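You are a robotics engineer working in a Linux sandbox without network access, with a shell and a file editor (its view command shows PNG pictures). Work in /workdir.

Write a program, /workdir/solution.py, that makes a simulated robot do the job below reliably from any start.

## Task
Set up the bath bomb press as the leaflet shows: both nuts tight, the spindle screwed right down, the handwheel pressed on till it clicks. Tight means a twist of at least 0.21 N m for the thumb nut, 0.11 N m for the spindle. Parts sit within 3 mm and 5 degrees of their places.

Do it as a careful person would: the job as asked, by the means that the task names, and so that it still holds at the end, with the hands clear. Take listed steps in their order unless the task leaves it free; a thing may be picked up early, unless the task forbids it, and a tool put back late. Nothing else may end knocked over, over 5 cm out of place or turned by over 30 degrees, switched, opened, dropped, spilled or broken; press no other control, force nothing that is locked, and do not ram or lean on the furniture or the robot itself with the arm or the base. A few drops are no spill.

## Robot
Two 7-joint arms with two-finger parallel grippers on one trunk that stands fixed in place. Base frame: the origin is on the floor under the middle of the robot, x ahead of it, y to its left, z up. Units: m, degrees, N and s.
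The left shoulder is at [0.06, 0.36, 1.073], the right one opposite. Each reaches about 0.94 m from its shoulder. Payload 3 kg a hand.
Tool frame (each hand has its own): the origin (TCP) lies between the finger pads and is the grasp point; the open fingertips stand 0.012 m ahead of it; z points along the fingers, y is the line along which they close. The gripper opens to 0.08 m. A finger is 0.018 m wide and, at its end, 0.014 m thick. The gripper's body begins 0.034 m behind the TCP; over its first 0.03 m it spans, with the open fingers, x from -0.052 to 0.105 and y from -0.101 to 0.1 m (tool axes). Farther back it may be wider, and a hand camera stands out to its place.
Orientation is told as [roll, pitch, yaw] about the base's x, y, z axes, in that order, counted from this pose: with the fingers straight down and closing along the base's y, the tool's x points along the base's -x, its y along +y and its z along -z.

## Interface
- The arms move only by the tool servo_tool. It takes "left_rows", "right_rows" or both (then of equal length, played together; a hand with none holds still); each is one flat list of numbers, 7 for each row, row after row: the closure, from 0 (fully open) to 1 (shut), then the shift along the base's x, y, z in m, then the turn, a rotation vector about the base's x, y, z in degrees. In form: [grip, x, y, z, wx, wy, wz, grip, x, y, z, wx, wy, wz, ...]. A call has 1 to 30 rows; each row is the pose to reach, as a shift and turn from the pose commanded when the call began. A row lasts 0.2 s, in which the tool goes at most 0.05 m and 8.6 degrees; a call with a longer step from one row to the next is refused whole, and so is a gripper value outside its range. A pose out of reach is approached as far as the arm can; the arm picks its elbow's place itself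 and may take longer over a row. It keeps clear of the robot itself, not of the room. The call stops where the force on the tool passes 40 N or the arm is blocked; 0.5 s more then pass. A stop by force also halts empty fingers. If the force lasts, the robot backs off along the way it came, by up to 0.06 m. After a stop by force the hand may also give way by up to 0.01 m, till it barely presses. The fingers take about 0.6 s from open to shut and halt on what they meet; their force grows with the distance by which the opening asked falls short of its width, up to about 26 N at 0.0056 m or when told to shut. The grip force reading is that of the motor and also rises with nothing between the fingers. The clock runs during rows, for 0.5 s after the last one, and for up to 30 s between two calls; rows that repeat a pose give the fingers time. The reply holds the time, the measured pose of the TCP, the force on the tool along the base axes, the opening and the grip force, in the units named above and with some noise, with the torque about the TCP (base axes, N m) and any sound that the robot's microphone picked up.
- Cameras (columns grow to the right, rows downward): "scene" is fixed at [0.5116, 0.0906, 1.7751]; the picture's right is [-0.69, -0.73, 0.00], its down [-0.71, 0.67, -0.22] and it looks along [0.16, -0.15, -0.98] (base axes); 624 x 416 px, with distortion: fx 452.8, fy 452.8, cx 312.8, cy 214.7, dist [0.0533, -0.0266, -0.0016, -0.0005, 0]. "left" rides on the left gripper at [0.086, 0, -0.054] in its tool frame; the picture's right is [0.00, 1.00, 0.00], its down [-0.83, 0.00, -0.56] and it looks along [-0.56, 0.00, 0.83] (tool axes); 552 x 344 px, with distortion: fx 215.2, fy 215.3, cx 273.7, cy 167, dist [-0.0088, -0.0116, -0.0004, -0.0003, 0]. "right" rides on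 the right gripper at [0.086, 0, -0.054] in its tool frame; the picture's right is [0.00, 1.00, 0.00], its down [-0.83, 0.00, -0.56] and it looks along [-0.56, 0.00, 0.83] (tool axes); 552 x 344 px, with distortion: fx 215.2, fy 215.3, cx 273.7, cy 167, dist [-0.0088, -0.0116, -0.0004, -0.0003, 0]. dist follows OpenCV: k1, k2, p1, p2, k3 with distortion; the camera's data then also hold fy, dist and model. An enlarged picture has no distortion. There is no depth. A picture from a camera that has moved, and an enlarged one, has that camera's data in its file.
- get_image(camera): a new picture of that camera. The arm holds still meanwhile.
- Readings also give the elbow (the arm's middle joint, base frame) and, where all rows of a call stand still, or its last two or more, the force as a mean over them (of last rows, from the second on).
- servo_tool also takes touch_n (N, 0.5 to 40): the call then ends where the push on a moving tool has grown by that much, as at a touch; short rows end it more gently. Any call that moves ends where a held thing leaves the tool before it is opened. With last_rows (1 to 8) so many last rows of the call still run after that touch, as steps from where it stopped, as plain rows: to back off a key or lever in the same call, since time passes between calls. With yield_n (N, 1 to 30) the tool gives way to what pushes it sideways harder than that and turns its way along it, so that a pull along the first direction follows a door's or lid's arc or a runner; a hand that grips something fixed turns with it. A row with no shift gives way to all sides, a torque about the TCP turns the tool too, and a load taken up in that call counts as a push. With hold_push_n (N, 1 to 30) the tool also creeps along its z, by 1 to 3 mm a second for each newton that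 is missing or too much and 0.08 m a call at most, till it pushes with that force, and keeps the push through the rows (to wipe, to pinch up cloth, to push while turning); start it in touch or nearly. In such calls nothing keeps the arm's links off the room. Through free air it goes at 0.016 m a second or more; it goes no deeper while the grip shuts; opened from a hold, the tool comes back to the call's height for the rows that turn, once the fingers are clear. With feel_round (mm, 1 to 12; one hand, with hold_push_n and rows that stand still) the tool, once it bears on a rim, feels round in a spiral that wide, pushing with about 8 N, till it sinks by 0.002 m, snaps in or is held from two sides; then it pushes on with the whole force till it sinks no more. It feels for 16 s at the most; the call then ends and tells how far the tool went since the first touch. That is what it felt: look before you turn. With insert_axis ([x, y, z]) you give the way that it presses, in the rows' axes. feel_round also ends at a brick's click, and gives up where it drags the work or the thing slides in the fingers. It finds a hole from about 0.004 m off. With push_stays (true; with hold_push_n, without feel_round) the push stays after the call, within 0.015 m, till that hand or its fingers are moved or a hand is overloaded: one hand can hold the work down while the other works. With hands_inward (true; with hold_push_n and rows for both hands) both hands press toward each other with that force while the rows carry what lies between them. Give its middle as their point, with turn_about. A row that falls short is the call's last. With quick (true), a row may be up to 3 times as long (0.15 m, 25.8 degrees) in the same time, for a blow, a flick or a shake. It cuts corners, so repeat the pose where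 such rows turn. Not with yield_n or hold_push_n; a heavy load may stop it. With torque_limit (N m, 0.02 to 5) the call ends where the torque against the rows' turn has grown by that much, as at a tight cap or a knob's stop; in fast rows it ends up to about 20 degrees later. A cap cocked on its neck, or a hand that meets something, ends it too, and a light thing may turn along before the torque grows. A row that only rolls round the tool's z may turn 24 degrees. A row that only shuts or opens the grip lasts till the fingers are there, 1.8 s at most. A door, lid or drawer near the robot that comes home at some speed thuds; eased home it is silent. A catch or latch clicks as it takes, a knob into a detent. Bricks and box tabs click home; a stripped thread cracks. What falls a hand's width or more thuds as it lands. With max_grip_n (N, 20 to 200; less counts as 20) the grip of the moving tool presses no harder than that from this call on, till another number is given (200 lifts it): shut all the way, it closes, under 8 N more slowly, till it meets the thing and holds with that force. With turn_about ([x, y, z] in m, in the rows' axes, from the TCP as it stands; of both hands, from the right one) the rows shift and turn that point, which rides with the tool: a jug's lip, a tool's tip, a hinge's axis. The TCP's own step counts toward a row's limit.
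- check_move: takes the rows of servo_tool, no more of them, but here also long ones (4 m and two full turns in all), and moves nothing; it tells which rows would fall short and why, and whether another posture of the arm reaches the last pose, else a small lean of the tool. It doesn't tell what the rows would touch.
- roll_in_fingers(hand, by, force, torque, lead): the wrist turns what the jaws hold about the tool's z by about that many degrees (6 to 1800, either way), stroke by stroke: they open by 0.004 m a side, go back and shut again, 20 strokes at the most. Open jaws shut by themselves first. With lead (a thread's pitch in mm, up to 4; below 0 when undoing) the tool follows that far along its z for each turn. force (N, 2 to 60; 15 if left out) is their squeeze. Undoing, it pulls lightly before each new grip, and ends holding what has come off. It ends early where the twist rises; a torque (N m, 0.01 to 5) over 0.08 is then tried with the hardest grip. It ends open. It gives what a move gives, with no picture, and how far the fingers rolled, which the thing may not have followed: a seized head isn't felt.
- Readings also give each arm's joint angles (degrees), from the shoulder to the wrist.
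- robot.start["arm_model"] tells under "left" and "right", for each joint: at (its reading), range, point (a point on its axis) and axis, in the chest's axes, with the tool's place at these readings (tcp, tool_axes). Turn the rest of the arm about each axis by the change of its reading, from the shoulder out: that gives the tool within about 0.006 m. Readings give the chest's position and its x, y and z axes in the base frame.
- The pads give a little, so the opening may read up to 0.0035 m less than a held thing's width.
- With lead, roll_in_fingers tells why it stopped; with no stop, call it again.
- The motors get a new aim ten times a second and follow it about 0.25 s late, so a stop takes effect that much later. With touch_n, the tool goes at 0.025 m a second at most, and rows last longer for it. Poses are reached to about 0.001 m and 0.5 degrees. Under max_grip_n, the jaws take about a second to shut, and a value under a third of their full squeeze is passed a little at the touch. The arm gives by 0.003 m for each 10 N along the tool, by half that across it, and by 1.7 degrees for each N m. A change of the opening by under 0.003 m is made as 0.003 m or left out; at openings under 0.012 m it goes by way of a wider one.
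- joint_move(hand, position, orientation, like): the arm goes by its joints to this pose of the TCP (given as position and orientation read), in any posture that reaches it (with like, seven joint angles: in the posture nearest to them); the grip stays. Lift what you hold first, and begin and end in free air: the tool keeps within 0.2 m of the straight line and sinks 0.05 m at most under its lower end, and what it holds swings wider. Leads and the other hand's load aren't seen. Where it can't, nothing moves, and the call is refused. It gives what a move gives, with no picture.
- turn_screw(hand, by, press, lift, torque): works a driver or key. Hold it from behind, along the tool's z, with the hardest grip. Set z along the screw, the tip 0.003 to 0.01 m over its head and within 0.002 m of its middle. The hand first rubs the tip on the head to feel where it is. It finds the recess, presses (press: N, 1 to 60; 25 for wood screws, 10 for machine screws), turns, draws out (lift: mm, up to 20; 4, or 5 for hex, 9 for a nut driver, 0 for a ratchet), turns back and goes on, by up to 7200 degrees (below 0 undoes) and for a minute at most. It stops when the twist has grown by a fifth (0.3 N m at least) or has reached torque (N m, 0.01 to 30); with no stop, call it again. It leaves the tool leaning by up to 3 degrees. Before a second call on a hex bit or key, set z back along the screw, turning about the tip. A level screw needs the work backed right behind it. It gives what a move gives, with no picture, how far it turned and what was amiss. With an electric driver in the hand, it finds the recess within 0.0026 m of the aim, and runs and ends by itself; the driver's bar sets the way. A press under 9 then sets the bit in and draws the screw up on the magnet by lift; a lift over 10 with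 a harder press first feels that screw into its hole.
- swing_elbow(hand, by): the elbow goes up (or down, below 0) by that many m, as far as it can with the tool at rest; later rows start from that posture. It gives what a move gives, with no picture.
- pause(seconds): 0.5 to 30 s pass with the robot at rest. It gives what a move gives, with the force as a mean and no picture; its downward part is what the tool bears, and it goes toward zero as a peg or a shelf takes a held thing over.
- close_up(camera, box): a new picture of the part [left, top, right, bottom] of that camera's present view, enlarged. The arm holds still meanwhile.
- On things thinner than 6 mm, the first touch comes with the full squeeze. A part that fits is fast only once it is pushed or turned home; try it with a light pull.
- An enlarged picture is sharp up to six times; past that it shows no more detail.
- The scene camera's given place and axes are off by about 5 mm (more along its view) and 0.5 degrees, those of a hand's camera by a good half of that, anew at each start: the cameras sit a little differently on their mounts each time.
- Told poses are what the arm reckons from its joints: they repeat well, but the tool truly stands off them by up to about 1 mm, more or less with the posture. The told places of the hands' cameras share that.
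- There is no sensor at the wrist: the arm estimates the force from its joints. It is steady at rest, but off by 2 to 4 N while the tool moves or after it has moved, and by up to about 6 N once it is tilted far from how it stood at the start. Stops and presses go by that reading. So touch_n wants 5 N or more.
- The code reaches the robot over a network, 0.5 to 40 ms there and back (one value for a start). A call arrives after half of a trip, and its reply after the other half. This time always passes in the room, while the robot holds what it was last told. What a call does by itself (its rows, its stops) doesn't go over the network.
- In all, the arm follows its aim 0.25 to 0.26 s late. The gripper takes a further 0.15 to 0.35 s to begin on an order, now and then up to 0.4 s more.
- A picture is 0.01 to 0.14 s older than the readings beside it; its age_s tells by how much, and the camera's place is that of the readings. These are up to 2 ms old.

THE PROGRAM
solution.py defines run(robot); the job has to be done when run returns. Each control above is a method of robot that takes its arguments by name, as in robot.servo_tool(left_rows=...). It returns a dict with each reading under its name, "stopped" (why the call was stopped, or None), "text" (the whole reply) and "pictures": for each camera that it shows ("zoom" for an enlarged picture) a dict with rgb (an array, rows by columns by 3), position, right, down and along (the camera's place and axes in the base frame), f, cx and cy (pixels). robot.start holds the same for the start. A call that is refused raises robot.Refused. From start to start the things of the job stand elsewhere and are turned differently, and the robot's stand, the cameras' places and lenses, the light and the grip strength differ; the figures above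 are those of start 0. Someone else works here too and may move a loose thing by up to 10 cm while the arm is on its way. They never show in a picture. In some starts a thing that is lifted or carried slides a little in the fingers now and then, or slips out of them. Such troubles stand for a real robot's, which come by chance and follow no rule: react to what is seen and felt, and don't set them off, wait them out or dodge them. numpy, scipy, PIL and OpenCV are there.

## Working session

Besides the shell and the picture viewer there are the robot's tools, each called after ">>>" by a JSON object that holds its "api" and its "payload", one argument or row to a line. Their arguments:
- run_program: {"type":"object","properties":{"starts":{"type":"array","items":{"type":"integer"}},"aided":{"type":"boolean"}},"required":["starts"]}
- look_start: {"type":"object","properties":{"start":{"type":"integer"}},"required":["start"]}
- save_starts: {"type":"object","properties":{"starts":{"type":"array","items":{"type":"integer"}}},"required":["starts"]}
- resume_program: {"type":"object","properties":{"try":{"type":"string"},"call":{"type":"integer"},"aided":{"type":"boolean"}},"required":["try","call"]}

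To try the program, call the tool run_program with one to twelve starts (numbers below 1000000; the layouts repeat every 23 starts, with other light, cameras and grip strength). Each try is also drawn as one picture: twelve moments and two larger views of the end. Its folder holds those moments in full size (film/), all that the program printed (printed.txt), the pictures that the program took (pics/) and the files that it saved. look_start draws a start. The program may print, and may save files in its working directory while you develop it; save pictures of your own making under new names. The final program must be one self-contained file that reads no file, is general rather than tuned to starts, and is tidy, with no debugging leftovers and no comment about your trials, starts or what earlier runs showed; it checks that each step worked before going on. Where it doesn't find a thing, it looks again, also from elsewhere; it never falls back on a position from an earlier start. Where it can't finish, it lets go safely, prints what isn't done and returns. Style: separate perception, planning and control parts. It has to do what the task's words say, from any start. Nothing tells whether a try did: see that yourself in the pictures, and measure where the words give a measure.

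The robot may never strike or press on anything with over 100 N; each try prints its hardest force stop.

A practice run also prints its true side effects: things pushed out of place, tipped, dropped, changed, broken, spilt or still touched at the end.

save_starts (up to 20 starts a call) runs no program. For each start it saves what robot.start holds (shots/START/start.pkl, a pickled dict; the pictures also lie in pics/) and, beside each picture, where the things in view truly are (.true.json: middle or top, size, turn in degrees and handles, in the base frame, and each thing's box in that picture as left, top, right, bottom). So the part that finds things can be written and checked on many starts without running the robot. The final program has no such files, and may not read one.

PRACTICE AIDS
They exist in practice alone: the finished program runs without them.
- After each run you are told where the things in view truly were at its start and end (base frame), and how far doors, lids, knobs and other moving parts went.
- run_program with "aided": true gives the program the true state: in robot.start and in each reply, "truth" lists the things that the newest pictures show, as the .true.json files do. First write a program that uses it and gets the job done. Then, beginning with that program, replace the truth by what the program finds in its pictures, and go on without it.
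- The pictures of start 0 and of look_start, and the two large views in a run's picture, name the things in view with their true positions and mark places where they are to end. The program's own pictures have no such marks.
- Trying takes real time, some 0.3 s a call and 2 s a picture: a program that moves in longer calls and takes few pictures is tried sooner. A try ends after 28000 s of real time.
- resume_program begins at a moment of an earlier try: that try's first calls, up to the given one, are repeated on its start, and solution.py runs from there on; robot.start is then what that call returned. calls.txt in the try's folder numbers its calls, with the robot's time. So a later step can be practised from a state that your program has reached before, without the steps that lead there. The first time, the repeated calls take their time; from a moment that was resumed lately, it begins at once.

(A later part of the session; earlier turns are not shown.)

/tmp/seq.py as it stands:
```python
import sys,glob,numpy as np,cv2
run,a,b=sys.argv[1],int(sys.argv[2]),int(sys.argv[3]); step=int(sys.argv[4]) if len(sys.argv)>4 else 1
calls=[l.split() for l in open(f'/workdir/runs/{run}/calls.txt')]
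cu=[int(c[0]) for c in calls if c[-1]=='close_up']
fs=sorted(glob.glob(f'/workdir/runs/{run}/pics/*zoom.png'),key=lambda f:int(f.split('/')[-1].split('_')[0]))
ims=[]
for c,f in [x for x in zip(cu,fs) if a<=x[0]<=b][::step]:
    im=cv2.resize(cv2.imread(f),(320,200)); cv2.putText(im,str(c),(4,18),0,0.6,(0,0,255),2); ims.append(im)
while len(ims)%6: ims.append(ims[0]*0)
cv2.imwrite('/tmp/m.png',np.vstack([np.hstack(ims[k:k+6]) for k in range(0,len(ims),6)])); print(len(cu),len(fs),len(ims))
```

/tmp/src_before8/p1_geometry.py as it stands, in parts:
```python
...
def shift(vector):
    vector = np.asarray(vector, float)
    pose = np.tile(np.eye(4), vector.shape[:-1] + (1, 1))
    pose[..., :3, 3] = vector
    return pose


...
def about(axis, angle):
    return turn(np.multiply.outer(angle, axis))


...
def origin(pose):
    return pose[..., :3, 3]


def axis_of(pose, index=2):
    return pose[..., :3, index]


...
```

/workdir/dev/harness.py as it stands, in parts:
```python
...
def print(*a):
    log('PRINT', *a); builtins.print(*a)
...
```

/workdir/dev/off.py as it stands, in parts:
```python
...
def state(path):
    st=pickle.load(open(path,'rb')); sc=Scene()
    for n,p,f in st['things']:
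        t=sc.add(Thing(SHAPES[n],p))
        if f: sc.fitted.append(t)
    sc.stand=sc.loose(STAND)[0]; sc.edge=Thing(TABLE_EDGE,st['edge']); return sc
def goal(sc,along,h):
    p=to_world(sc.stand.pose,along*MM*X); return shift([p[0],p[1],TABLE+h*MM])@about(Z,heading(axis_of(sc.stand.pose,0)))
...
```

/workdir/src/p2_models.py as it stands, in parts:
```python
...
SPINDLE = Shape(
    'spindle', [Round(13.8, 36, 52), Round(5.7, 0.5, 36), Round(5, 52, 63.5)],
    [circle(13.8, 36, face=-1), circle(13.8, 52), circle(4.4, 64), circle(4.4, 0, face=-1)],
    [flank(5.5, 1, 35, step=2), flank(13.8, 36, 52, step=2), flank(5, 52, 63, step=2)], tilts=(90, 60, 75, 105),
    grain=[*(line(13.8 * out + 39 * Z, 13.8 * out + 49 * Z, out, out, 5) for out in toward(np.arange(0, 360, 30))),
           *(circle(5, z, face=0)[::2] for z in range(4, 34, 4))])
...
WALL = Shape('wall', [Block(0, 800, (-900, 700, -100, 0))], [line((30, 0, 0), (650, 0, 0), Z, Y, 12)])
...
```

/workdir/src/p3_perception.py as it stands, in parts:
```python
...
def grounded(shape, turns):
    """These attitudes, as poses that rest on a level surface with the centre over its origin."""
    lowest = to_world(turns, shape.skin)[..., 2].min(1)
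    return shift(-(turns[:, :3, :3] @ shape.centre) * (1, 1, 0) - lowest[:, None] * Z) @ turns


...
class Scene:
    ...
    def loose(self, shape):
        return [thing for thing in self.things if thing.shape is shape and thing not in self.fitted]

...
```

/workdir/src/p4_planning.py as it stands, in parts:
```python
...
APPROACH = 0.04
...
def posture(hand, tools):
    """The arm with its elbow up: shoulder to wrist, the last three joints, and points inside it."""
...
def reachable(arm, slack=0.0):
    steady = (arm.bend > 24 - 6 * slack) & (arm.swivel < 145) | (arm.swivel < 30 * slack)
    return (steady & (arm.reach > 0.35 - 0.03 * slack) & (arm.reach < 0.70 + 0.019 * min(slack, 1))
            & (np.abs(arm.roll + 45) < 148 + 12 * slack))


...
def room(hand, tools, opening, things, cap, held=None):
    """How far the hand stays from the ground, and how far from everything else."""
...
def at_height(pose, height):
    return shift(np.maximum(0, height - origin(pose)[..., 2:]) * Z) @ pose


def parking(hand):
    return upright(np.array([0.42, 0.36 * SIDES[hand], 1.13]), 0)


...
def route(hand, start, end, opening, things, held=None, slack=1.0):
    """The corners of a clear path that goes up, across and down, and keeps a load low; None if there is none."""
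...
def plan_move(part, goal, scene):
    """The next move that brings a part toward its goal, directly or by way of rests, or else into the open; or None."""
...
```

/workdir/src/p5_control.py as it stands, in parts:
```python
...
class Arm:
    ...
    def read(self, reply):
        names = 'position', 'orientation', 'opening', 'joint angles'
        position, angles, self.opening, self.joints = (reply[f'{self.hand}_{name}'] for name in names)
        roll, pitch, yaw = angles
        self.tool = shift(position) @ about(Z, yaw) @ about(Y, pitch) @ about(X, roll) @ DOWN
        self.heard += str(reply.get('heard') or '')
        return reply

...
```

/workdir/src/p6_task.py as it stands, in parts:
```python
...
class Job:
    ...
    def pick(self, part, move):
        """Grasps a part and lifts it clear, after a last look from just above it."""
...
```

View /tmp/m.png

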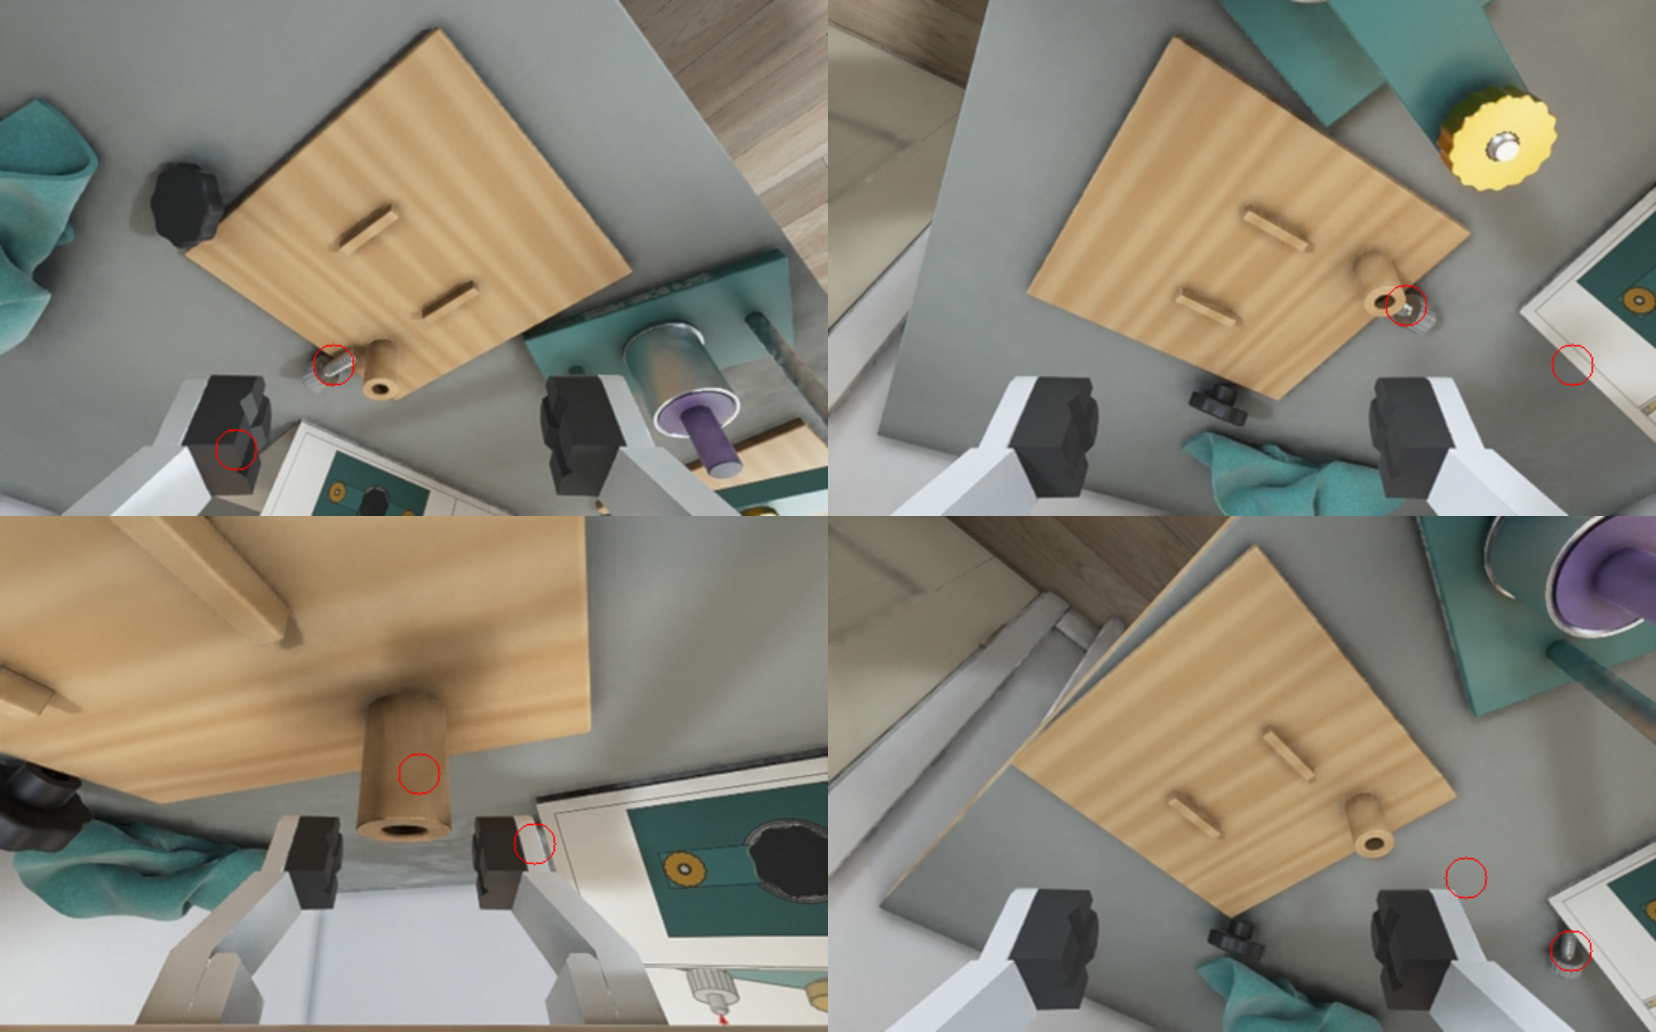

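```bash
cd /workdir && cat dev/off.py dev/fast.py; cat dev/mc2.py; ls dev; ./build EXTRA=dev/fast.py V=2
```

```text
import sys,pickle,time,os
os.environ['OMP_NUM_THREADS']='1';os.environ['OPENBLAS_NUM_THREADS']='1'
import glob
for f in sorted(glob.glob('/workdir/src/p[1-4]_*.py')): exec(compile(open(f).read(),f,'exec'))
cv2.setNumThreads(1)
from PIL import Image
np.set_printoptions(precision=4,suppress=True,linewidth=200)
def load(path):
    D=pickle.load(open(path,'rb'));T=None
    if isinstance(D,tuple): D,T=D
    cams={'left':Camera(),'right':Camera()};V=[]
    for d in D:
        tool=shift(d['p']);tool[:3,:3]=d['R'];v=View(d['pic'],cams[d['hand']],tool,d.get('open',0.08));v.tag=d['tag'];v.hand=d['hand'];V.append(v)
    return V,cams,T
def draw(view,things,scale=1):
    im=cv2.resize(view.rgb,None,fx=scale,fy=scale,interpolation=cv2.INTER_CUBIC)
    for t in things:
        s=view.sight(t,[o for o in things if o is not t],0.8*MM)
        if s is None: continue
        for u,w in zip((view.project(s.points)[0]+.5)*scale-.5,s.strengths): cv2.circle(im,tuple((u*16).round().astype(int)),12,(0,255,0) if w>.5 else (255,0,0),-1,cv2.LINE_AA,4)
    return im
def sheet(ims,cols,out='/tmp/m.png'):
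    ims=list(ims)
    while len(ims)%cols: ims.append(ims[0]*0)
    Image.fromarray(np.vstack([np.hstack(ims[k:k+cols]) for k in range(0,len(ims),cols)])).save(out)
NAMES={'stand':'stand','cup':'cup','sleeve':'sleeve','plunger':'plunger','crossbar':'crossbar','thumb nut':'nut','spindle':'spindle','handwheel':'handwheel','board':'board','leaflet':'leaflet'}
def err(thing,T):
    c=[t for t in T if t['name'].split()[-1]==NAMES[thing.shape.name]]
    t=min(c,key=lambda t:length(np.array(t['centre'])-thing.centre));d=(thing.centre-t['centre'])*1000
    if thing.shape in(BOARD,LEAFLET): return 'd%.0f y%.1f'%(length(d[:2]),(heading(axis_of(thing.pose,0))-t['yaw']+45)%90-45)
    return 'd%.1f t%.0f'%(length(d),angle_between(axis_of(thing.pose),Z)-t['tilt'])
SHAPES={s.name:s for s in list(globals().values()) if isinstance(s,Shape)}
def restore(k):
    V,cams,T=load('/workdir/runs/010_start%d/data.pkl'%k);K,C=pickle.load(open('/tmp/k%d.pkl'%k,'rb'))
    for h in C: cams[h].mount,cams[h].grey=C[h]
    return V,cams,T,[Thing(SHAPES[n],p) for n,p in K]
def state(path):
    st=pickle.load(open(path,'rb')); sc=Scene()
    for n,p,f in st['things']:
        t=sc.add(Thing(SHAPES[n],p))
        if f: sc.fitted.append(t)
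    sc.stand=sc.loose(STAND)[0]; sc.edge=Thing(TABLE_EDGE,st['edge']); return sc
def goal(sc,along,h):
    p=to_world(sc.stand.pose,along*MM*X); return shift([p[0],p[1],TABLE+h*MM])@about(Z,heading(axis_of(sc.stand.pose,0)))
import json
def cases(run):
    d='/workdir/runs/'+run; C=pickle.load(open(d+'/cases.pkl','rb'))
    J=[(f,json.load(open(f))) for f in sorted(glob.glob(d+'/pics/*zoom.json'))]
    pos=np.array([j['position'] for f,j in J]); foc=np.array([j['f'] for f,j in J]); cx=np.array([[j['cx'],j['cy']] for f,j in J])
    def view(m):
        k=(length(pos-origin(m['told']))*1e4+abs(foc-m['focal'])+length(cx-m['middle'])).argmin(); f,j=J[k]
        cam=Camera(); cam.mount,cam.grey=m['mount'],m['grey']
        v=View(dict(j,rgb=np.array(Image.open(f[:-4]+'png').convert('RGB'))),cam,m['tool'],m['opening']); v.told=m['told']; return v
    for c in C: c['V']=lambda c=c:[view(m) for m in c['views']]; c['K']=[Thing(SHAPES[n],p) for n,p in c['known']]; c['S']=SHAPES[c['shape']]
    return C
for k in (4,5,6): STEPS[k]=STEPS[k]._replace(seat=STEPS[k].rest)
STEPS[7]=STEPS[7]._replace(entry=194,rest=184,seat=183)
def _t(self,part,step): self.stand_over(origin(part.pose)+SCREW_GRIPS[step.shape]*Z,0.041,part)
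Job.tighten=_t
import sys; A=sys.argv[1:]; sys.argv=sys.argv[:1]
exec(open('/workdir/dev/mc.py').read())
def pickcost(sc,sp):
    kinds=grasps(SPINDLE); best=(np.inf,'')
    for hand in SIDES:
        s=Site(hand,SPINDLE,squared_up(sp),sc.others(sp),kinds); c,k=cheapest([s],9)
        if k is not None and c<best[0]:
            t=s.tool(k); p=posture(hand,t); r=route(hand,parking(hand),t@shift(-APPROACH*Z),kinds.openings[k],sc.things) is not None
            best=(c,'%s%.1f w%.1f tw%.0f l%.0f r%.3f b%.0f roll%.0f%s'%(hand[0],c,kinds.widths[k]*1e3,length(turn_between(kinds.grips[k],kinds.holds[k])),angle_between(axis_of(t),-Z),p.reach,p.bend,p.roll,'' if r else ' NOROUTE'))
    return best
def far(n,seed):
    rng=np.random.default_rng(seed)
    while n:
        k=rng.choice(sorted(fs)); rel=(rng.uniform(0.045,0.10)*toward(rng.uniform(-65,85))[:2]).round(3); yaw=round(rng.uniform(-180,180))
        sc,sp=scene_with(k,rel,yaw)
        if sc and length((sp.centre-SHOULDERS['right'])[:2])<0.89: n-=1; yield k,rel,yaw,sc,sp
def dragged(sc):
    h=sc.loose(HOLDER)[0]; b=min(sc.loose(BOARD),key=lambda b:length(b.centre-h.centre))
    s=board_slide(b,sc.things,sc.edge); mv=[b,*sc.riders(b)]
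    if length(s)>0.01 and plan_drag(h,s,sc.things,mv): sc.carry(mv,shift(s)); return 'drag'
    return 'nodrag'
if A:
  for k,rel,yaw,sc,sp in far(int(A[0]),int(A[1])):
    d=length((sp.centre-SHOULDERS['right'])[:2]); rad=(yaw-heading(sp.centre-SHOULDERS['right'])+180)%360-180
    lf=nearest(to_world(sp.pose,SPINDLE.skin),sc.loose(LEAFLET),0.1)
    sl=stand_slide(sc.stand,[t for t in sc.things if t not in sc.fitted],sc.edge,'right'); sc.carry(sc.press,shift(sl))
    c,txt=pickcost(sc,sp); out='%s '%(sl[:2]*1e3).round()+(txt or 'none')
    if c>3: out+=' | '+dragged(sc); c,txt=pickcost(sc,sp); out+=' | '+(txt or 'none')
    print('ok  ' if np.isfinite(c) and 'NOR' not in txt else 'FAIL',k,rel,yaw,'d %.3f rad %.0f leaf %.3f'%(d,rad,lf),out,flush=True)
__pycache__
dragtest.py
drops.py
e1.py
e10.py
e11.py
e12.py
e13.py
e14.py
e2.py
e3.py
e4.py
e5.py
e6.py
e7.py
e8.py
e9.py
elbow_test.py
fast.py
harness.py
lib0.py
mc.py
mc2.py
meas.py
meas2.py
off.py
reach_test.py
stand.pkl
sub.py
t1.py
t2.py
t3.py
t4.py
t5.py
t6.py
x1.py
```

>>> {"api": "run_program", "payload": {
  "starts": [20,77,43],
  "aided": true
}}

```text
start 20: the program ran to its end; ended at 1030 s after 645 calls; force stops 0; side effects: none; picture: runs/056_start20/film.png
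truly, at the start (base frame, m): press stand middle [0.771, 0.132, 0.822], turned 165.0 degrees; pink mold cup middle [0.596, 0.352, 0.756], turned 42.0 degrees; mold sleeve middle [0.766, 0.394, 0.779], turned 164.0 degrees; purple plunger middle [0.872, 0.258, 0.782], turned -177.0 degrees; crossbar middle [0.755, -0.161, 0.768], turned -94.0 degrees; thumb nut middle [0.625, -0.121, 0.749], turned -27.0 degrees; thumb nut middle [0.702, -0.197, 0.757], turned -31.0 degrees; spindle middle [0.883, -0.131, 0.755], turned 6.0 degrees; black handwheel middle [0.816, -0.301, 0.758], turned -15.0 degrees; parts board middle [0.755, -0.161, 0.765], turned -94.0 degrees; parts board middle [0.747, 0.37, 0.745], turned -90.0 degrees
truly, at the end (base frame, m): press stand middle [0.67, 0.046, 0.822], turned 163.0 degrees; pink mold cup middle [0.67, 0.045, 0.77], turned 83.0 degrees; mold sleeve middle [0.67, 0.046, 0.789], turned 130.0 degrees; purple plunger middle [0.671, 0.046, 0.823], turned 116.0 degrees; crossbar middle [0.669, 0.046, 0.883], turned 163.0 degrees; thumb nut middle [0.601, 0.067, 0.902], turned -81.0 degrees; thumb nut middle [0.738, 0.024, 0.902], turned 18.0 degrees; spindle middle [0.669, 0.046, 0.902], turned -100.0 degrees; black handwheel middle [0.669, 0.046, 0.936], turned 4.0 degrees; door middle [0.05, -0.572, 0.999], turned to 0.0 degrees (shut 0.0, open 100.0)
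truly, parts that move: door turns from 0 (shut) to 100 (open) degrees: 0 at the start, 0 to 0 on the way, 0 at the end
Trouble: the handwheel slipped out of the fingers.
The press is set up.

start 77: the program ran to its end; ended at 919 s after 589 calls; force stops 0; side effects: none; picture: runs/056_start77/film.png
truly, at the start (base frame, m): press stand middle [0.748, 0.088, 0.822], turned 176.0 degrees; pink mold cup middle [0.631, 0.272, 0.766], turned 51.0 degrees; mold sleeve middle [0.829, 0.452, 0.779], turned 129.0 degrees; purple plunger middle [0.88, 0.274, 0.782], turned -162.0 degrees; crossbar middle [0.767, -0.189, 0.768], turned -73.0 degrees; thumb nut middle [0.627, -0.223, 0.747], turned -111.0 degrees; thumb nut middle [0.706, -0.222, 0.757], turned 50.0 degrees; spindle middle [0.844, -0.16, 0.764], turned 128.0 degrees; black handwheel middle [0.855, -0.25, 0.763], turned -99.0 degrees; parts board middle [0.767, -0.189, 0.765], turned -73.0 degrees; parts board middle [0.74, 0.374, 0.745], turned -87.0 degrees; teal washcloth middle [0.955, -0.38, 0.763], its own corners [[0.95, -0.389, 0.743], [1.063, -0.402, 0.745], [1.004, -0.433, 0.776], [0.826, -0.407, 0.743]], 26% lying open
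truly, at the end (base frame, m): press stand middle [0.666, 0.009, 0.822], turned 179.0 degrees; pink mold cup middle [0.666, 0.009, 0.77], turned 33.0 degrees; mold sleeve middle [0.667, 0.009, 0.789], turned 97.0 degrees; purple plunger middle [0.668, 0.01, 0.823], turned 139.0 degrees; crossbar middle [0.667, 0.009, 0.883], turned 179.0 degrees; thumb nut middle [0.594, 0.01, 0.902], turned -85.0 degrees; thumb nut middle [0.738, 0.007, 0.902], turned 2.0 degrees; spindle middle [0.667, 0.009, 0.902], turned -33.0 degrees; black handwheel middle [0.667, 0.009, 0.936], turned -61.0 degrees; door middle [0.05, -0.572, 0.999], turned to 0.0 degrees (shut 0.0, open 100.0)
truly, parts that move: door turns from 0 (shut) to 100 (open) degrees: 0 at the start, 0 to 0 on the way, 0 at the end
Trouble: the thumb nut slipped out of the fingers.
Trouble: the thumb nut has been moved.
The press is set up.

start 43: the program ran to its end; ended at 927 s after 559 calls; force stops 0; side effects: none; picture: runs/056_start43/film.png
truly, at the start (base frame, m): press stand middle [0.771, 0.132, 0.822], turned 165.0 degrees; pink mold cup middle [0.596, 0.352, 0.756], turned 42.0 degrees; mold sleeve middle [0.766, 0.394, 0.779], turned 164.0 degrees; purple plunger middle [0.872, 0.258, 0.782], turned -177.0 degrees; crossbar middle [0.755, -0.161, 0.768], turned -94.0 degrees; thumb nut middle [0.625, -0.121, 0.749], turned -27.0 degrees; thumb nut middle [0.702, -0.197, 0.757], turned -31.0 degrees; spindle middle [0.883, -0.131, 0.755], turned 6.0 degrees; black handwheel middle [0.816, -0.301, 0.758], turned -15.0 degrees; parts board middle [0.755, -0.161, 0.765], turned -94.0 degrees; parts board middle [0.747, 0.37, 0.745], turned -90.0 degrees
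truly, at the end (base frame, m): press stand middle [0.672, 0.044, 0.822], turned 162.0 degrees; pink mold cup middle [0.672, 0.045, 0.77], turned 13.0 degrees; mold sleeve middle [0.672, 0.045, 0.789], turned 124.0 degrees; purple plunger middle [0.672, 0.045, 0.823], turned 111.0 degrees; crossbar middle [0.673, 0.044, 0.883], turned 163.0 degrees; thumb nut middle [0.603, 0.066, 0.902], turned 60.0 degrees; thumb nut middle [0.74, 0.023, 0.902], turned 15.0 degrees; spindle middle [0.673, 0.044, 0.902], turned -99.0 degrees; black handwheel middle [0.673, 0.044, 0.936], turned 16.0 degrees; door middle [0.05, -0.572, 0.999], turned to 0.0 degrees (shut 0.0, open 100.0)
truly, parts that move: door turns from 0 (shut) to 100 (open) degrees: 0 at the start, 0 to 0 on the way, 0 at the end
The press is set up.
```

```bash
cd /workdir && for s in 20 43 77; do echo == $s; sed -n '/DONE 6/,/DONE 7/p' runs/056_start$s/log.txt | cut -c1-200; done; cat dev/mc.py
```

```text
== 20
  541/ 542 #340 DONE 6
  553/ 551 #350    find  spindle [ 0.8832 -0.1306  0.7555] t94 ERR [0.2 0.4 0.5] t94 e0.74 c1.00 n238 o57
  553/ 559 #350   plan spindle None
  577/ 573 #360    refit True board [ 0.754  -0.16    0.7442] t0 ERR [ -1.    1.  -20.8] t0 e0.90 c0.78 n340 o58
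  588/ 580 #367    refit True holder [ 0.8395 -0.1098  0.7693] t0 e0.75 c0.86 n51 o59
  621/ 606 #389    refit True board [ 0.6732 -0.1588  0.7443] t0 ERR [ -0.8   1.2 -20.7] t0 e0.86 c0.79 n346 o60
  634/ 617 #398    find  spindle [ 0.881  -0.1319  0.7544] t89 ERR [0.  0.1 0.4] t90 e0.66 c1.00 n230 o61
  634/ 641 #398   plan spindle right cost 1.9 lean 23 w11/21 final False
  672/ 663 #406    refine in pick spindle [ 0.8814 -0.1327  0.7541] t90 ERR [ 0.4 -0.7  0.1] t90 by [ 0.3 -0.8 -0.2] e0.58 c1.00 n122 o62 [array([-0.46, -0.33,  0.01,  0.03, -0.04, -0.  ]), array([-0.
  677/ 667 #408     take p [ 0.8632 -0.1317  0.7603] lean 22.7 open 0.0107 bottom 14.1
  686/ 678 #412     creep touched False p [ 0.751  -0.2206  0.7692] lean 22.4 open 0.0105 bottom 23.0 short [ 0.  -0.5 -3.3]
  688/ 679 #413      . servo_tool {'touch_n': 7} stopped in row 3 (right hand): force changed by as much as was asked; cp now lies on the row's line, as far along as the tool got
  688/ 679 #413     creep touched True p [ 0.7512 -0.2204  0.7679] lean 22.6 open 0.0107 bottom 21.7 short [ -0.2  -0.2 -12.1]
  702/ 690 #424    find  spindle [ 0.7369 -0.2352  0.7627] t90 ERR [-0.1 -0.2 -1.3] t90 e0.63 c1.00 n242 o63
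  702/ 691 #424   plan spindle right cost 2.5 lean 45 w28/38 final True
  718/ 700 #435    refine in pick spindle [ 0.7374 -0.2349  0.7629] t90 ERR [ 0.4  0.1 -1.1] t90 by [0.5 0.3 0.1] e0.58 c1.00 n125 o64 [array([ 0.04,  0.41,  0.1 , -0.03,  0.01, -0.01]), array([ 0.35,
  722/ 703 #437     take p [ 0.7255 -0.2464  0.7674] lean 44.9 open 0.0270 bottom 22.7
  735/ 718 #443    refine in measure_grip crossbar [0.669  0.0471 0.8831] t0 ERR [0.  1.1 0.1] t0 by [-0.5  0.7 -0. ] e0.77 c0.80 n150 o65 
  744/ 728 #448    refine in steadied stand [0.6693 0.0464 0.8224] t0 ERR [-0.7  0.4  0.4] t0 by [-0. -0. -0.] e0.38 c1.00 n133 o66 [array([ 0.05, -0.33, -0.35,  0.11, -0.08, -0.27])]
  744/ 728 #448    gauge spindle [0.6691 0.0449 0.9403] t1 ERR [0.1 0.9 1.3] t0 e0.72 c1.00 n209 slid [ 0.5  0.5 -0.9] [-0.1  0.7  0.1] o67
  750/ 737 #452      . servo_tool {'touch_n': 8} stopped in row 11 (right hand): force changed by as much as was asked; cp now lies on the row's line, as far along as the tool got
  750/ 737 #452     creep touched True p [0.6679 0.0431 0.919 ] lean 45.8 open 0.0270 bottom 130.8 short [ 0.1  0.5 -3.7]
  766/ 748 #462    refit True spindle [0.6688 0.0467 0.9027] t0 ERR [-0.2  0.7  0.7] t0 e0.79 c1.00 n184 o68
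  766/ 748 #462   sits True [1.4295 0.6842 0.2986]
  773/ 752 #466 DONE 7
== 43
  493/ 509 #307 DONE 6
  505/ 518 #317    find  spindle [ 0.883  -0.1308  0.7561] t94 ERR [-0.   0.2  1.1] t94 e0.78 c1.00 n236 o57
  505/ 526 #317   plan spindle None
  529/ 541 #327    refit True board [ 0.7544 -0.1597  0.7445] t0 ERR [ -0.6   1.3 -20.5] t0 e0.89 c0.81 n338 o58
  540/ 549 #334    refit True holder [ 0.8398 -0.1091  0.7696] t0 e0.78 c0.86 n51 o59
  577/ 576 #359    refit True board [ 0.6706 -0.152   0.7443] t0 ERR [ -0.4   1.  -20.7] t0 e0.90 c0.82 n345 o60
  587/ 584 #366    find  spindle [ 0.8777 -0.1261  0.7549] t90 ERR [-0.3  0.9  0.9] t90 e0.69 c1.00 n232 o61
  587/ 608 #366   plan spindle right cost 1.8 lean 23 w11/21 final False
  622/ 627 #373    refine in pick spindle [ 0.8781 -0.1265  0.7547] t90 ERR [0.1 0.5 0.7] t90 by [ 0.4 -0.4 -0.1] e0.52 c1.00 n122 o62 [array([-0.17,  0.1 ,  0.12, -0.01, -0.02, -0.  ]), array([-0.38,
  626/ 631 #375     take p [ 0.8604 -0.1276  0.7603] lean 22.8 open 0.0109 bottom 14.7
  639/ 644 #381      . servo_tool {'touch_n': 7} stopped in row 10 (right hand): force changed by as much as was asked; cp now lies on the row's line, as far along as the tool got
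  639/ 644 #381     creep touched True p [ 0.7416 -0.2183  0.7702] lean 23.4 open 0.0107 bottom 24.5 short [-0.8 -1.3 -5.2]
  652/ 654 #391    find  spindle [ 0.7235 -0.227   0.7636] t90 ERR [ 0.5  1.  -0.4] t90 e0.67 c1.00 n242 o63
  652/ 657 #391   plan spindle right cost 3.4 lean 45 w28/38 final True
  669/ 667 #402    refine in pick spindle [ 0.7232 -0.2274  0.7634] t90 ERR [ 0.2  0.6 -0.6] t90 by [-0.2 -0.5 -0.2] e0.66 c1.00 n125 o64 [array([-0.08, -0.16,  0.15,  0.01, -0.  , -0.  ]), array([-0.
  674/ 671 #404     take p [ 0.7105 -0.2403  0.7699] lean 45.0 open 0.0271 bottom 23.2
  686/ 686 #410    refine in measure_grip crossbar [0.6711 0.0455 0.884 ] t0 ERR [-0.9  0.5  1. ] t0 by [-0.6 -0.2 -0. ] e0.79 c0.88 n133 o65 
  694/ 694 #413    refine in steadied stand [0.6709 0.0442 0.8227] t0 ERR [-1.1  0.2  0.7] t0 by [0. 0. 0.] e0.38 c1.00 n144 o66 [array([ 0.67, -1.31,  0.24, -0.24, -0.22,  0.03])]
  694/ 694 #413    gauge spindle [0.6707 0.0435 0.9383] t2 ERR [-0.3 -0.5  0.3] t1 e0.75 c1.00 n212 slid [ 1.6  0.4 -1.7] [ 0.5  1.3 -0.5] o67
  698/ 700 #417      . servo_tool {'touch_n': 8} stopped in row 4 (right hand): force changed by as much as was asked; cp now lies on the row's line, as far along as the tool got
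  698/ 700 #417     creep touched True p [0.67   0.0409 0.9398] lean 46.0 open 0.0271 bottom 149.8 short [ -0.3   0.2 -22.8]
  716/ 747 #418      . servo_tool {'hold_push_n': 10, 'insert_axis': [0, 0, -1], 'feel_round': 3} the right tool went since the first touch: [0.0007, -0.003, -0.0005]
  716/ 747 #418     push p [0.6701 0.0376 0.9206] lean 46.8 open 0.0271 bottom 130.7
  733/ 761 #428    refit True spindle [0.6724 0.044  0.9034] t0 ERR [ 0.4 -0.   1.4] t0 e0.85 c1.00 n180 o68
  733/ 761 #428   sits True [1.0268 1.3636 0.2382]
  740/ 766 #432 DONE 7
== 77
  667/ 623 #433 DONE 6
  677/ 631 #440    find  spindle [ 0.8285 -0.1715  0.7639] t90 ERR [-0.5 -0.5 -0.1] t90 e0.70 c1.00 n218 o70
  677/ 647 #440   plan spindle right cost 0.5 lean 9 w28/38 final False
  706/ 664 #448    refine in pick spindle [ 0.8282 -0.1712  0.7644] t90 ERR [-0.8 -0.2  0.4] t90 by [-0.3  0.3  0.4] e0.65 c1.00 n114 o71 [array([ 0.32,  0.02,  0.  , -0.  ,  0.04, -0.01]), array([ 0.
  711/ 667 #450     take p [ 0.8346 -0.1805  0.7698] lean 9.1 open 0.0273 bottom 24.4
  718/ 674 #454      . servo_tool {'touch_n': 7} stopped in row 9 (right hand): force changed by as much as was asked; cp now lies on the row's line, as far along as the tool got
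  718/ 674 #454     creep touched True p [ 0.7078 -0.249   0.7701] lean 7.8 open 0.0273 bottom 24.6 short [-0.2  0.  -5. ]
  731/ 685 #465    find  spindle [ 0.7068 -0.2379  0.7638] t90 ERR [-0.2  0.1 -0.2] t90 e0.63 c1.00 n247 o72
  731/ 685 #465   plan spindle right cost 2.3 lean 45 w28/38 final True
  757/ 701 #486    refine in pick spindle [ 0.7065 -0.2384  0.7639] t90 ERR [-0.5 -0.4 -0.1] t90 by [-0.2 -0.5  0. ] e0.67 c1.00 n125 o73 [array([ 0.18, -0.2 , -0.08,  0.02,  0.02,  0.  ]), array([ 0.
  762/ 704 #488     take p [ 0.7063 -0.2545  0.7686] lean 44.7 open 0.0273 bottom 23.8
  774/ 720 #496    refine in measure_grip crossbar [0.6659 0.0084 0.8832] t0 ERR [-0.1 -0.6  0.2] t0 by [ 0.2  0.2 -0. ] e0.79 c0.86 n142 o74 
  782/ 729 #500    refine in steadied stand [0.6664 0.0088 0.8224] t0 ERR [ 0.4 -0.2  0.4] t0 by [-0. -0.  0.] e0.35 c1.00 n144 o75 [array([-0.88,  0.45, -1.95, -0.04, -0.11, -0.07])]
  782/ 729 #500    gauge spindle [0.6668 0.0088 0.9403] t0 ERR [-0.2 -0.2  1.3] t0 e0.78 c1.00 n221 slid [-1.2 -0.2  0.3] [-0.1  0.2  0.1] o76
  788/ 738 #504      . servo_tool {'touch_n': 8} stopped in row 11 (right hand): force changed by as much as was asked; cp now lies on the row's line, as far along as the tool got
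  788/ 738 #504     creep touched True p [0.6638 0.0029 0.9183] lean 45.5 open 0.0273 bottom 130.8 short [-0.1  0.1 -3.8]
  802/ 748 #514    refit True spindle [0.6662 0.0085 0.9026] t1 ERR [0.2 0.5 0.6] t0 e0.80 c1.00 n183 o77
  802/ 748 #514   sits True [0.5256 0.6098 0.7642]
  810/ 753 #518 DONE 7
exec(open('/workdir/dev/off.py').read())
import re
fs={}
for f in sorted(glob.glob('/workdir/runs/0*/state_6.pkl')): fs[int(re.search(r'start(\d+)',f).group(1))]=f
def scene_with(k,rel,yaw):
    sc=state(fs[k])
    for s in sc.loose(SPINDLE): sc.forget(s)
    h=sc.loose(HOLDER)[0]; c=np.array([*(h.centre[:2]+rel),TABLE])
    pose=shift(c)@grounded(SPINDLE,(about(Z,yaw)@about(Y,90))[None])[0]
    drum=to_world(pose,np.array([0,0,0.044]))
    pose=shift((floor_under(drum[None],sc.things)[0]-TABLE)*Z)@pose
    sp=Thing(SPINDLE,pose)
    if nearest(to_world(pose,SPINDLE.skin),sc.things,0.01)<-0.3*MM: return None,None
    return sc,sc.add(sp)
def sim(sc,sp,verbose=False):
    home=None; out=[]
    for _ in range(5):
        m=plan_move(sp,goal(sc,0,130),sc)
        out.append('none' if m is None else '%s%.1f w%.0f l%.0f%s'%(m.hand[0],m.cost,m.width*1e3,angle_between(axis_of(m.pick),-Z),'F' if m.final else ''))
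        awkward=m is None or m.cost>3.5 and not m.final
        h=sc.loose(HOLDER)[0]; b=min(sc.loose(BOARD),key=lambda b:length(b.centre-h.centre))
        if awkward and home is None:
            s=board_slide(b,sc.things,sc.edge); mv=[b,*sc.riders(b)]
            if length(s)>0.01 and plan_drag(h,s,sc.things,mv):
                home=1; sc.carry(mv,shift(s)); out.append('drag%s'%(s[:2]*1e3).round()); continue
            out.append('nodrag%s'%(s[:2]*1e3).round())
        if m is None: return False,out
        if route(m.hand,parking(m.hand),m.pick@shift(-APPROACH*Z),m.opening,sc.things) is None: return False,out+['noroute']
        if m.final: return True,out
        sp.pose=m.target
    return False,out
def sample(n,seed):
    rng=np.random.default_rng(seed)
    while n:
        k=rng.choice(sorted(fs)); rel=rng.uniform(0.03,0.085)*toward(rng.uniform(-180,180) if rng.random()<.35 else rng.uniform(-60,75))[:2]; yaw=rng.uniform(-180,180)
        rel=rel.round(3); yaw=round(yaw)
        sc,sp=scene_with(k,rel,yaw)
        if sc: n-=1; yield k,rel,yaw,sc,sp
if __name__=='__main__' and len(sys.argv)>1:
    good=0;N=int(sys.argv[1])
    for k,rel,yaw,sc,sp in sample(N,int(sys.argv[2])):
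        d=length((sp.centre-SHOULDERS['right'])[:2]); z=sp.centre[2]; t=time.time()
        ok,out=sim(sc,sp); good+=ok
        print('ok  ' if ok else 'FAIL',k,rel,yaw,'d %.3f z %.3f'%(d,z),' | '.join(out),'%.0fs'%(time.time()-t),flush=True)
    print(good,'of',N)
```

```bash
cd /workdir && python /tmp/seq.py 055_start77 350 445; grep -n "roll_in\|pause" runs/055_start77/calls.txt | cut -d: -f2 | tr '\n' ';'
```

```text
102 102 18
284 497.8 s roll_in_fingers;290 551.4 s roll_in_fingers;296 605.6 s roll_in_fingers;302 621.0 s roll_in_fingers;356 750.0 s roll_in_fingers;362 805.2 s roll_in_fingers;366 859.5 s roll_in_fingers;372 877.3 s roll_in_fingers;378 895.6 s roll_in_fingers;416 970.2 s pause;418 972.6 s pause;439 1003.8 s pause;441 1006.0 s pause;460 1036.2 s pause;461 1037.7 s pause;480 1067.3 s pause;481 1068.8 s pause;500 1097.2 s pause;501 1098.7 s pause;
```

View /tmp/m.png

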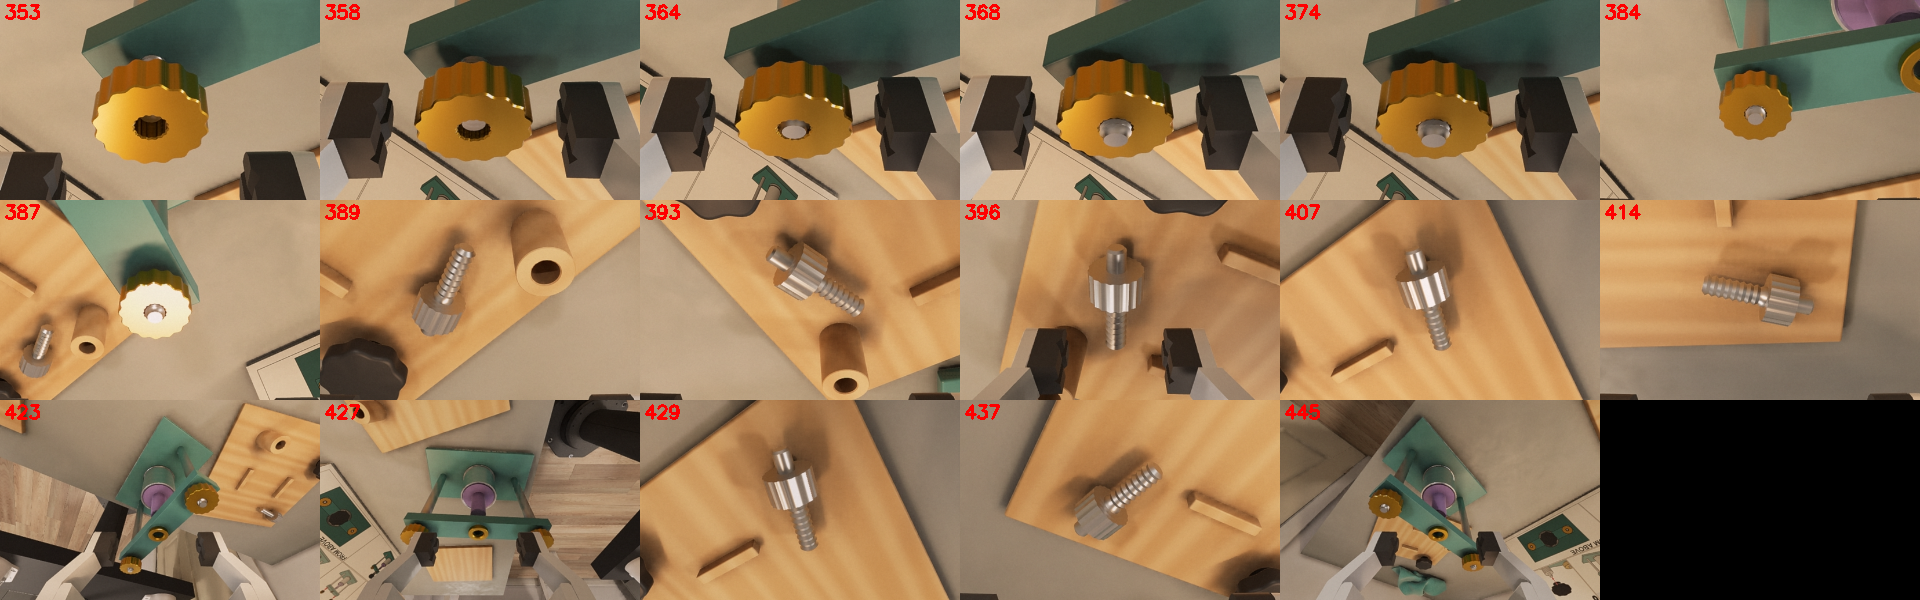

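```bash
cd /workdir && cat > solution.py <<'E'
import numpy as np
def show(robot, tag):
    for cam in ('scene', 'right'):
        r = robot.get_image(camera=cam)
        t = [(x['name'], x['centre'], x.get('tilt'), x.get('yaw')) for x in r.get('truth', []) if 'spindle' in x['name'] or 'board' in x['name'] and x['centre'][1] < 0]
        print(tag, cam, t)
def run(robot):
    r = robot.start
    print(r['right_position'], r['right_orientation'], r['right_opening'])
    show(robot, 0)
    for k in range(8):
        rows = [1, -0.005, 0, 0.001 * (k == 0), 0, 0, 0, 1, -0.01, 0, 0.001 * (k == 0), 0, 0, 0]
        r = robot.servo_tool(right_rows=rows, touch_n=32)
        print(r['right_position'], r['right_wrist_force'], r['stopped'])
        show(robot, k + 1)
E
cat > /tmp/r77.py <<'E'
exec(open('/workdir/dev/off.py').read())
sc=state('/workdir/runs/056_start77/state_6.pkl')
print('wall',origin(sc.loose(WALL)[0].pose))
sp=sc.loose(SPINDLE)[0]
for yaw in (-100,-90,-80):
    sp.pose=shift([0.721,-0.267,0.75])@grounded(SPINDLE,(about(Z,yaw)@about(Y,90))[None])[0]
    m=plan_move(sp,goal(sc,0,130),sc)
    a=m.pick@shift(-APPROACH*Z); p=posture(m.hand,a)
    print(yaw,m.hand,round(m.cost,2),m.final,origin(a),axis_of(a),'reach %.3f swivel %.0f bend %.0f roll %.0f'%p[:4],route(m.hand,parking(m.hand),a,m.opening,sc.things) is not None)
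    for h in (0.8,0.85,0.9,1.0,1.1):
        t=at_height(a,h)[None]; print('  ',h,np.array(room(m.hand,t,m.opening,sc.things,0.05)).ravel(),reachable(posture(m.hand,t),1),reachable(posture(m.hand,t),2.6))
E
python /tmp/r77.py
```

```text
wall [ 0.5465 -0.54    0.74  ]
-100 right 2.4 True [ 0.7133 -0.3109  0.796 ] [ 0.1228  0.6964 -0.7071] reach 0.579 swivel 44 bend 52 roll 48 False
   0.8 [0.0354 0.015 ] [ True] [ True]
   0.85 [0.05  0.015] [ True] [ True]
   0.9 [0.05  0.015] [ True] [ True]
   1.0 [0.05  0.015] [ True] [ True]
   1.1 [0.05  0.015] [ True] [ True]
-90 right 2.4 True [ 0.721  -0.3115  0.796 ] [-0.      0.7071 -0.7071] reach 0.605 swivel 31 bend 60 roll 48 False
   0.8 [0.0354 0.0121] [ True] [ True]
   0.85 [0.05   0.0121] [ True] [ True]
   0.9 [0.05   0.0121] [ True] [ True]
   1.0 [0.05   0.0121] [ True] [ True]
   1.1 [0.05   0.0121] [ True] [ True]
-80 right 2.4 True [ 0.7287 -0.3109  0.796 ] [-0.1228  0.6964 -0.7071] reach 0.633 swivel 19 bend 68 roll 46 False
   0.8 [0.0354 0.015 ] [ True] [ True]
   0.85 [0.05  0.015] [ True] [ True]
   0.9 [0.05  0.015] [ True] [ True]
   1.0 [0.05  0.015] [ True] [ True]
   1.1 [0.05  0.015] [ True] [ True]
```

>>> {"api": "resume_program", "payload": {
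  "try": "055_start20",
  "call": 402,
  "aided": true
}}

```text
start 20: the program ran to its end; ended at 955 s after 26 calls; force stops 0; side effects: press right is still touched; picture: runs/057_start20/film.png
truly, at the start (base frame, m): press stand middle [0.771, 0.132, 0.822], turned 165.0 degrees; pink mold cup middle [0.596, 0.352, 0.756], turned 42.0 degrees; mold sleeve middle [0.766, 0.394, 0.779], turned 164.0 degrees; purple plunger middle [0.872, 0.258, 0.782], turned -177.0 degrees; crossbar middle [0.755, -0.161, 0.768], turned -94.0 degrees; thumb nut middle [0.625, -0.121, 0.749], turned -27.0 degrees; thumb nut middle [0.702, -0.197, 0.757], turned -31.0 degrees; spindle middle [0.883, -0.131, 0.755], turned 6.0 degrees; black handwheel middle [0.816, -0.301, 0.758], turned -15.0 degrees; parts board middle [0.755, -0.161, 0.765], turned -94.0 degrees; parts board middle [0.747, 0.37, 0.745], turned -90.0 degrees
truly, at the end (base frame, m): press stand middle [0.669, 0.045, 0.822], turned 162.0 degrees; pink mold cup middle [0.67, 0.045, 0.77], turned 79.0 degrees; mold sleeve middle [0.67, 0.044, 0.789], turned 123.0 degrees; purple plunger middle [0.671, 0.045, 0.823], turned 110.0 degrees; crossbar middle [0.669, 0.046, 0.883], turned 161.0 degrees; thumb nut middle [0.601, 0.067, 0.894], turned 26.0 degrees; thumb nut middle [0.737, 0.022, 0.894], turned 8.0 degrees; spindle middle [1.056, -0.116, 0.753], turned -133.0 degrees; black handwheel middle [0.816, -0.301, 0.758], turned -15.0 degrees; parts board middle [0.675, -0.161, 0.766], turned -94.0 degrees; teal washcloth middle [0.955, -0.38, 0.763], its own corners [[0.95, -0.389, 0.743], [1.063, -0.402, 0.745], [1.004, -0.433, 0.776], [0.826, -0.407, 0.743]], 26%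 lying open; bath bomb press leaflet middle [1.054, 0.124, 0.873], turned -85.0 degrees
truly, parts that move: door turns from 0 (shut) to 100 (open) degrees: 0 at the start, 0 to 0 on the way, 0 at the end
[0.8368, -0.1106, 0.7845] [0.0, -22.7, -26.6] 0.0255
0 scene [('spindle', [1.056, -0.116, 0.753], 76, -133.0), ('parts board', [0.755, -0.161, 0.765], 0, -94.0)]
0 right [('spindle', [1.056, -0.116, 0.753], 76, -133.0), ('parts board', [0.755, -0.161, 0.765], 0, -94.0)]
[0.8272, -0.1105, 0.7854] [-2.3, -2.3, -1.3] None
1 scene [('spindle', [1.056, -0.116, 0.753], 76, -133.0), ('parts board', [0.745, -0.16, 0.766], 0, -94.0)]
1 right [('spindle', [1.056, -0.116, 0.753], 76, -133.0), ('parts board', [0.745, -0.16, 0.766], 0, -94.0)]
[0.8165, -0.1112, 0.7853] [-2.5, -2.5, -3.8] None
2 scene [('spindle', [1.056, -0.116, 0.753], 76, -133.0), ('parts board', [0.734, -0.161, 0.766], 0, -94.0)]
2 right [('spindle', [1.056, -0.116, 0.753], 76, -133.0), ('parts board', [0.734, -0.161, 0.766], 0, -94.0)]
[0.8067, -0.1104, 0.7851] [-3.2, -0.7, -1.1] None
3 scene [('spindle', [1.056, -0.116, 0.753], 76, -133.0), ('parts board', [0.725, -0.16, 0.766], 0, -94.0)]
3 right [('spindle', [1.056, -0.116, 0.753], 76, -133.0), ('parts board', [0.725, -0.16, 0.766], 0, -94.0)]
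[0.7968, -0.1111, 0.7851] [-2.6, -1.6, -4.4] None
4 scene [('spindle', [1.056, -0.116, 0.753], 76, -133.0), ('parts board', [0.715, -0.161, 0.766], 0, -94.0)]
4 right [('spindle', [1.056, -0.116, 0.753], 76, -133.0), ('parts board', [0.715, -0.16, 0.766], 0, -94.0)]
[0.7869, -0.111, 0.7852] [-2.3, -0.4, -0.9] None
5 scene [('spindle', [1.056, -0.116, 0.753], 76, -133.0), ('parts board', [0.705, -0.16, 0.766], 0, -94.0)]
5 right [('spindle', [1.056, -0.116, 0.753], 76, -133.0), ('parts board', [0.705, -0.16, 0.766], 0, -94.0)]
[0.7769, -0.1115, 0.785] [-2.2, -1.7, -1.8] None
6 scene [('spindle', [1.056, -0.116, 0.753], 76, -133.0), ('parts board', [0.695, -0.161, 0.766], 0, -94.0)]
6 right [('spindle', [1.056, -0.116, 0.753], 76, -133.0), ('parts board', [0.695, -0.161, 0.766], 0, -94.0)]
[0.7671, -0.1106, 0.7852] [-2.5, -0.3, -0.8] None
7 scene [('spindle', [1.056, -0.116, 0.753], 76, -133.0), ('parts board', [0.685, -0.16, 0.766], 0, -94.0)]
7 right [('spindle', [1.056, -0.116, 0.753], 76, -133.0), ('parts board', [0.685, -0.16, 0.766], 0, -94.0)]
[0.7572, -0.1114, 0.7853] [-2.3, -0.5, 0.4] None
8 scene [('spindle', [1.056, -0.116, 0.753], 76, -133.0), ('parts board', [0.675, -0.161, 0.766], 0, -94.0)]
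8 right [('spindle', [1.056, -0.116, 0.753], 76, -133.0), ('parts board', [0.675, -0.161, 0.766], 0, -94.0)]
```

```bash
cd /workdir && cat > solution.py <<'E'
import numpy as np
def show(robot, tag):
    for cam in ('scene', 'right'):
        r = robot.get_image(camera=cam)
        t = [(x['name'], x['centre'], x.get('tilt'), x.get('yaw')) for x in r.get('truth', []) if 'spindle' in x['name'] or 'board' in x['name'] and x['centre'][1] < 0]
        print(tag, cam, t)
def run(robot):
    r = robot.start
    print(r['text'])
    show(robot, 0)
    r = robot.servo_tool(right_rows=[1, 0, 0, 0, 0, 0, 0] * 3)
    print(r['text'])
    show(robot, 1)
E
```

```text
(no output)
```

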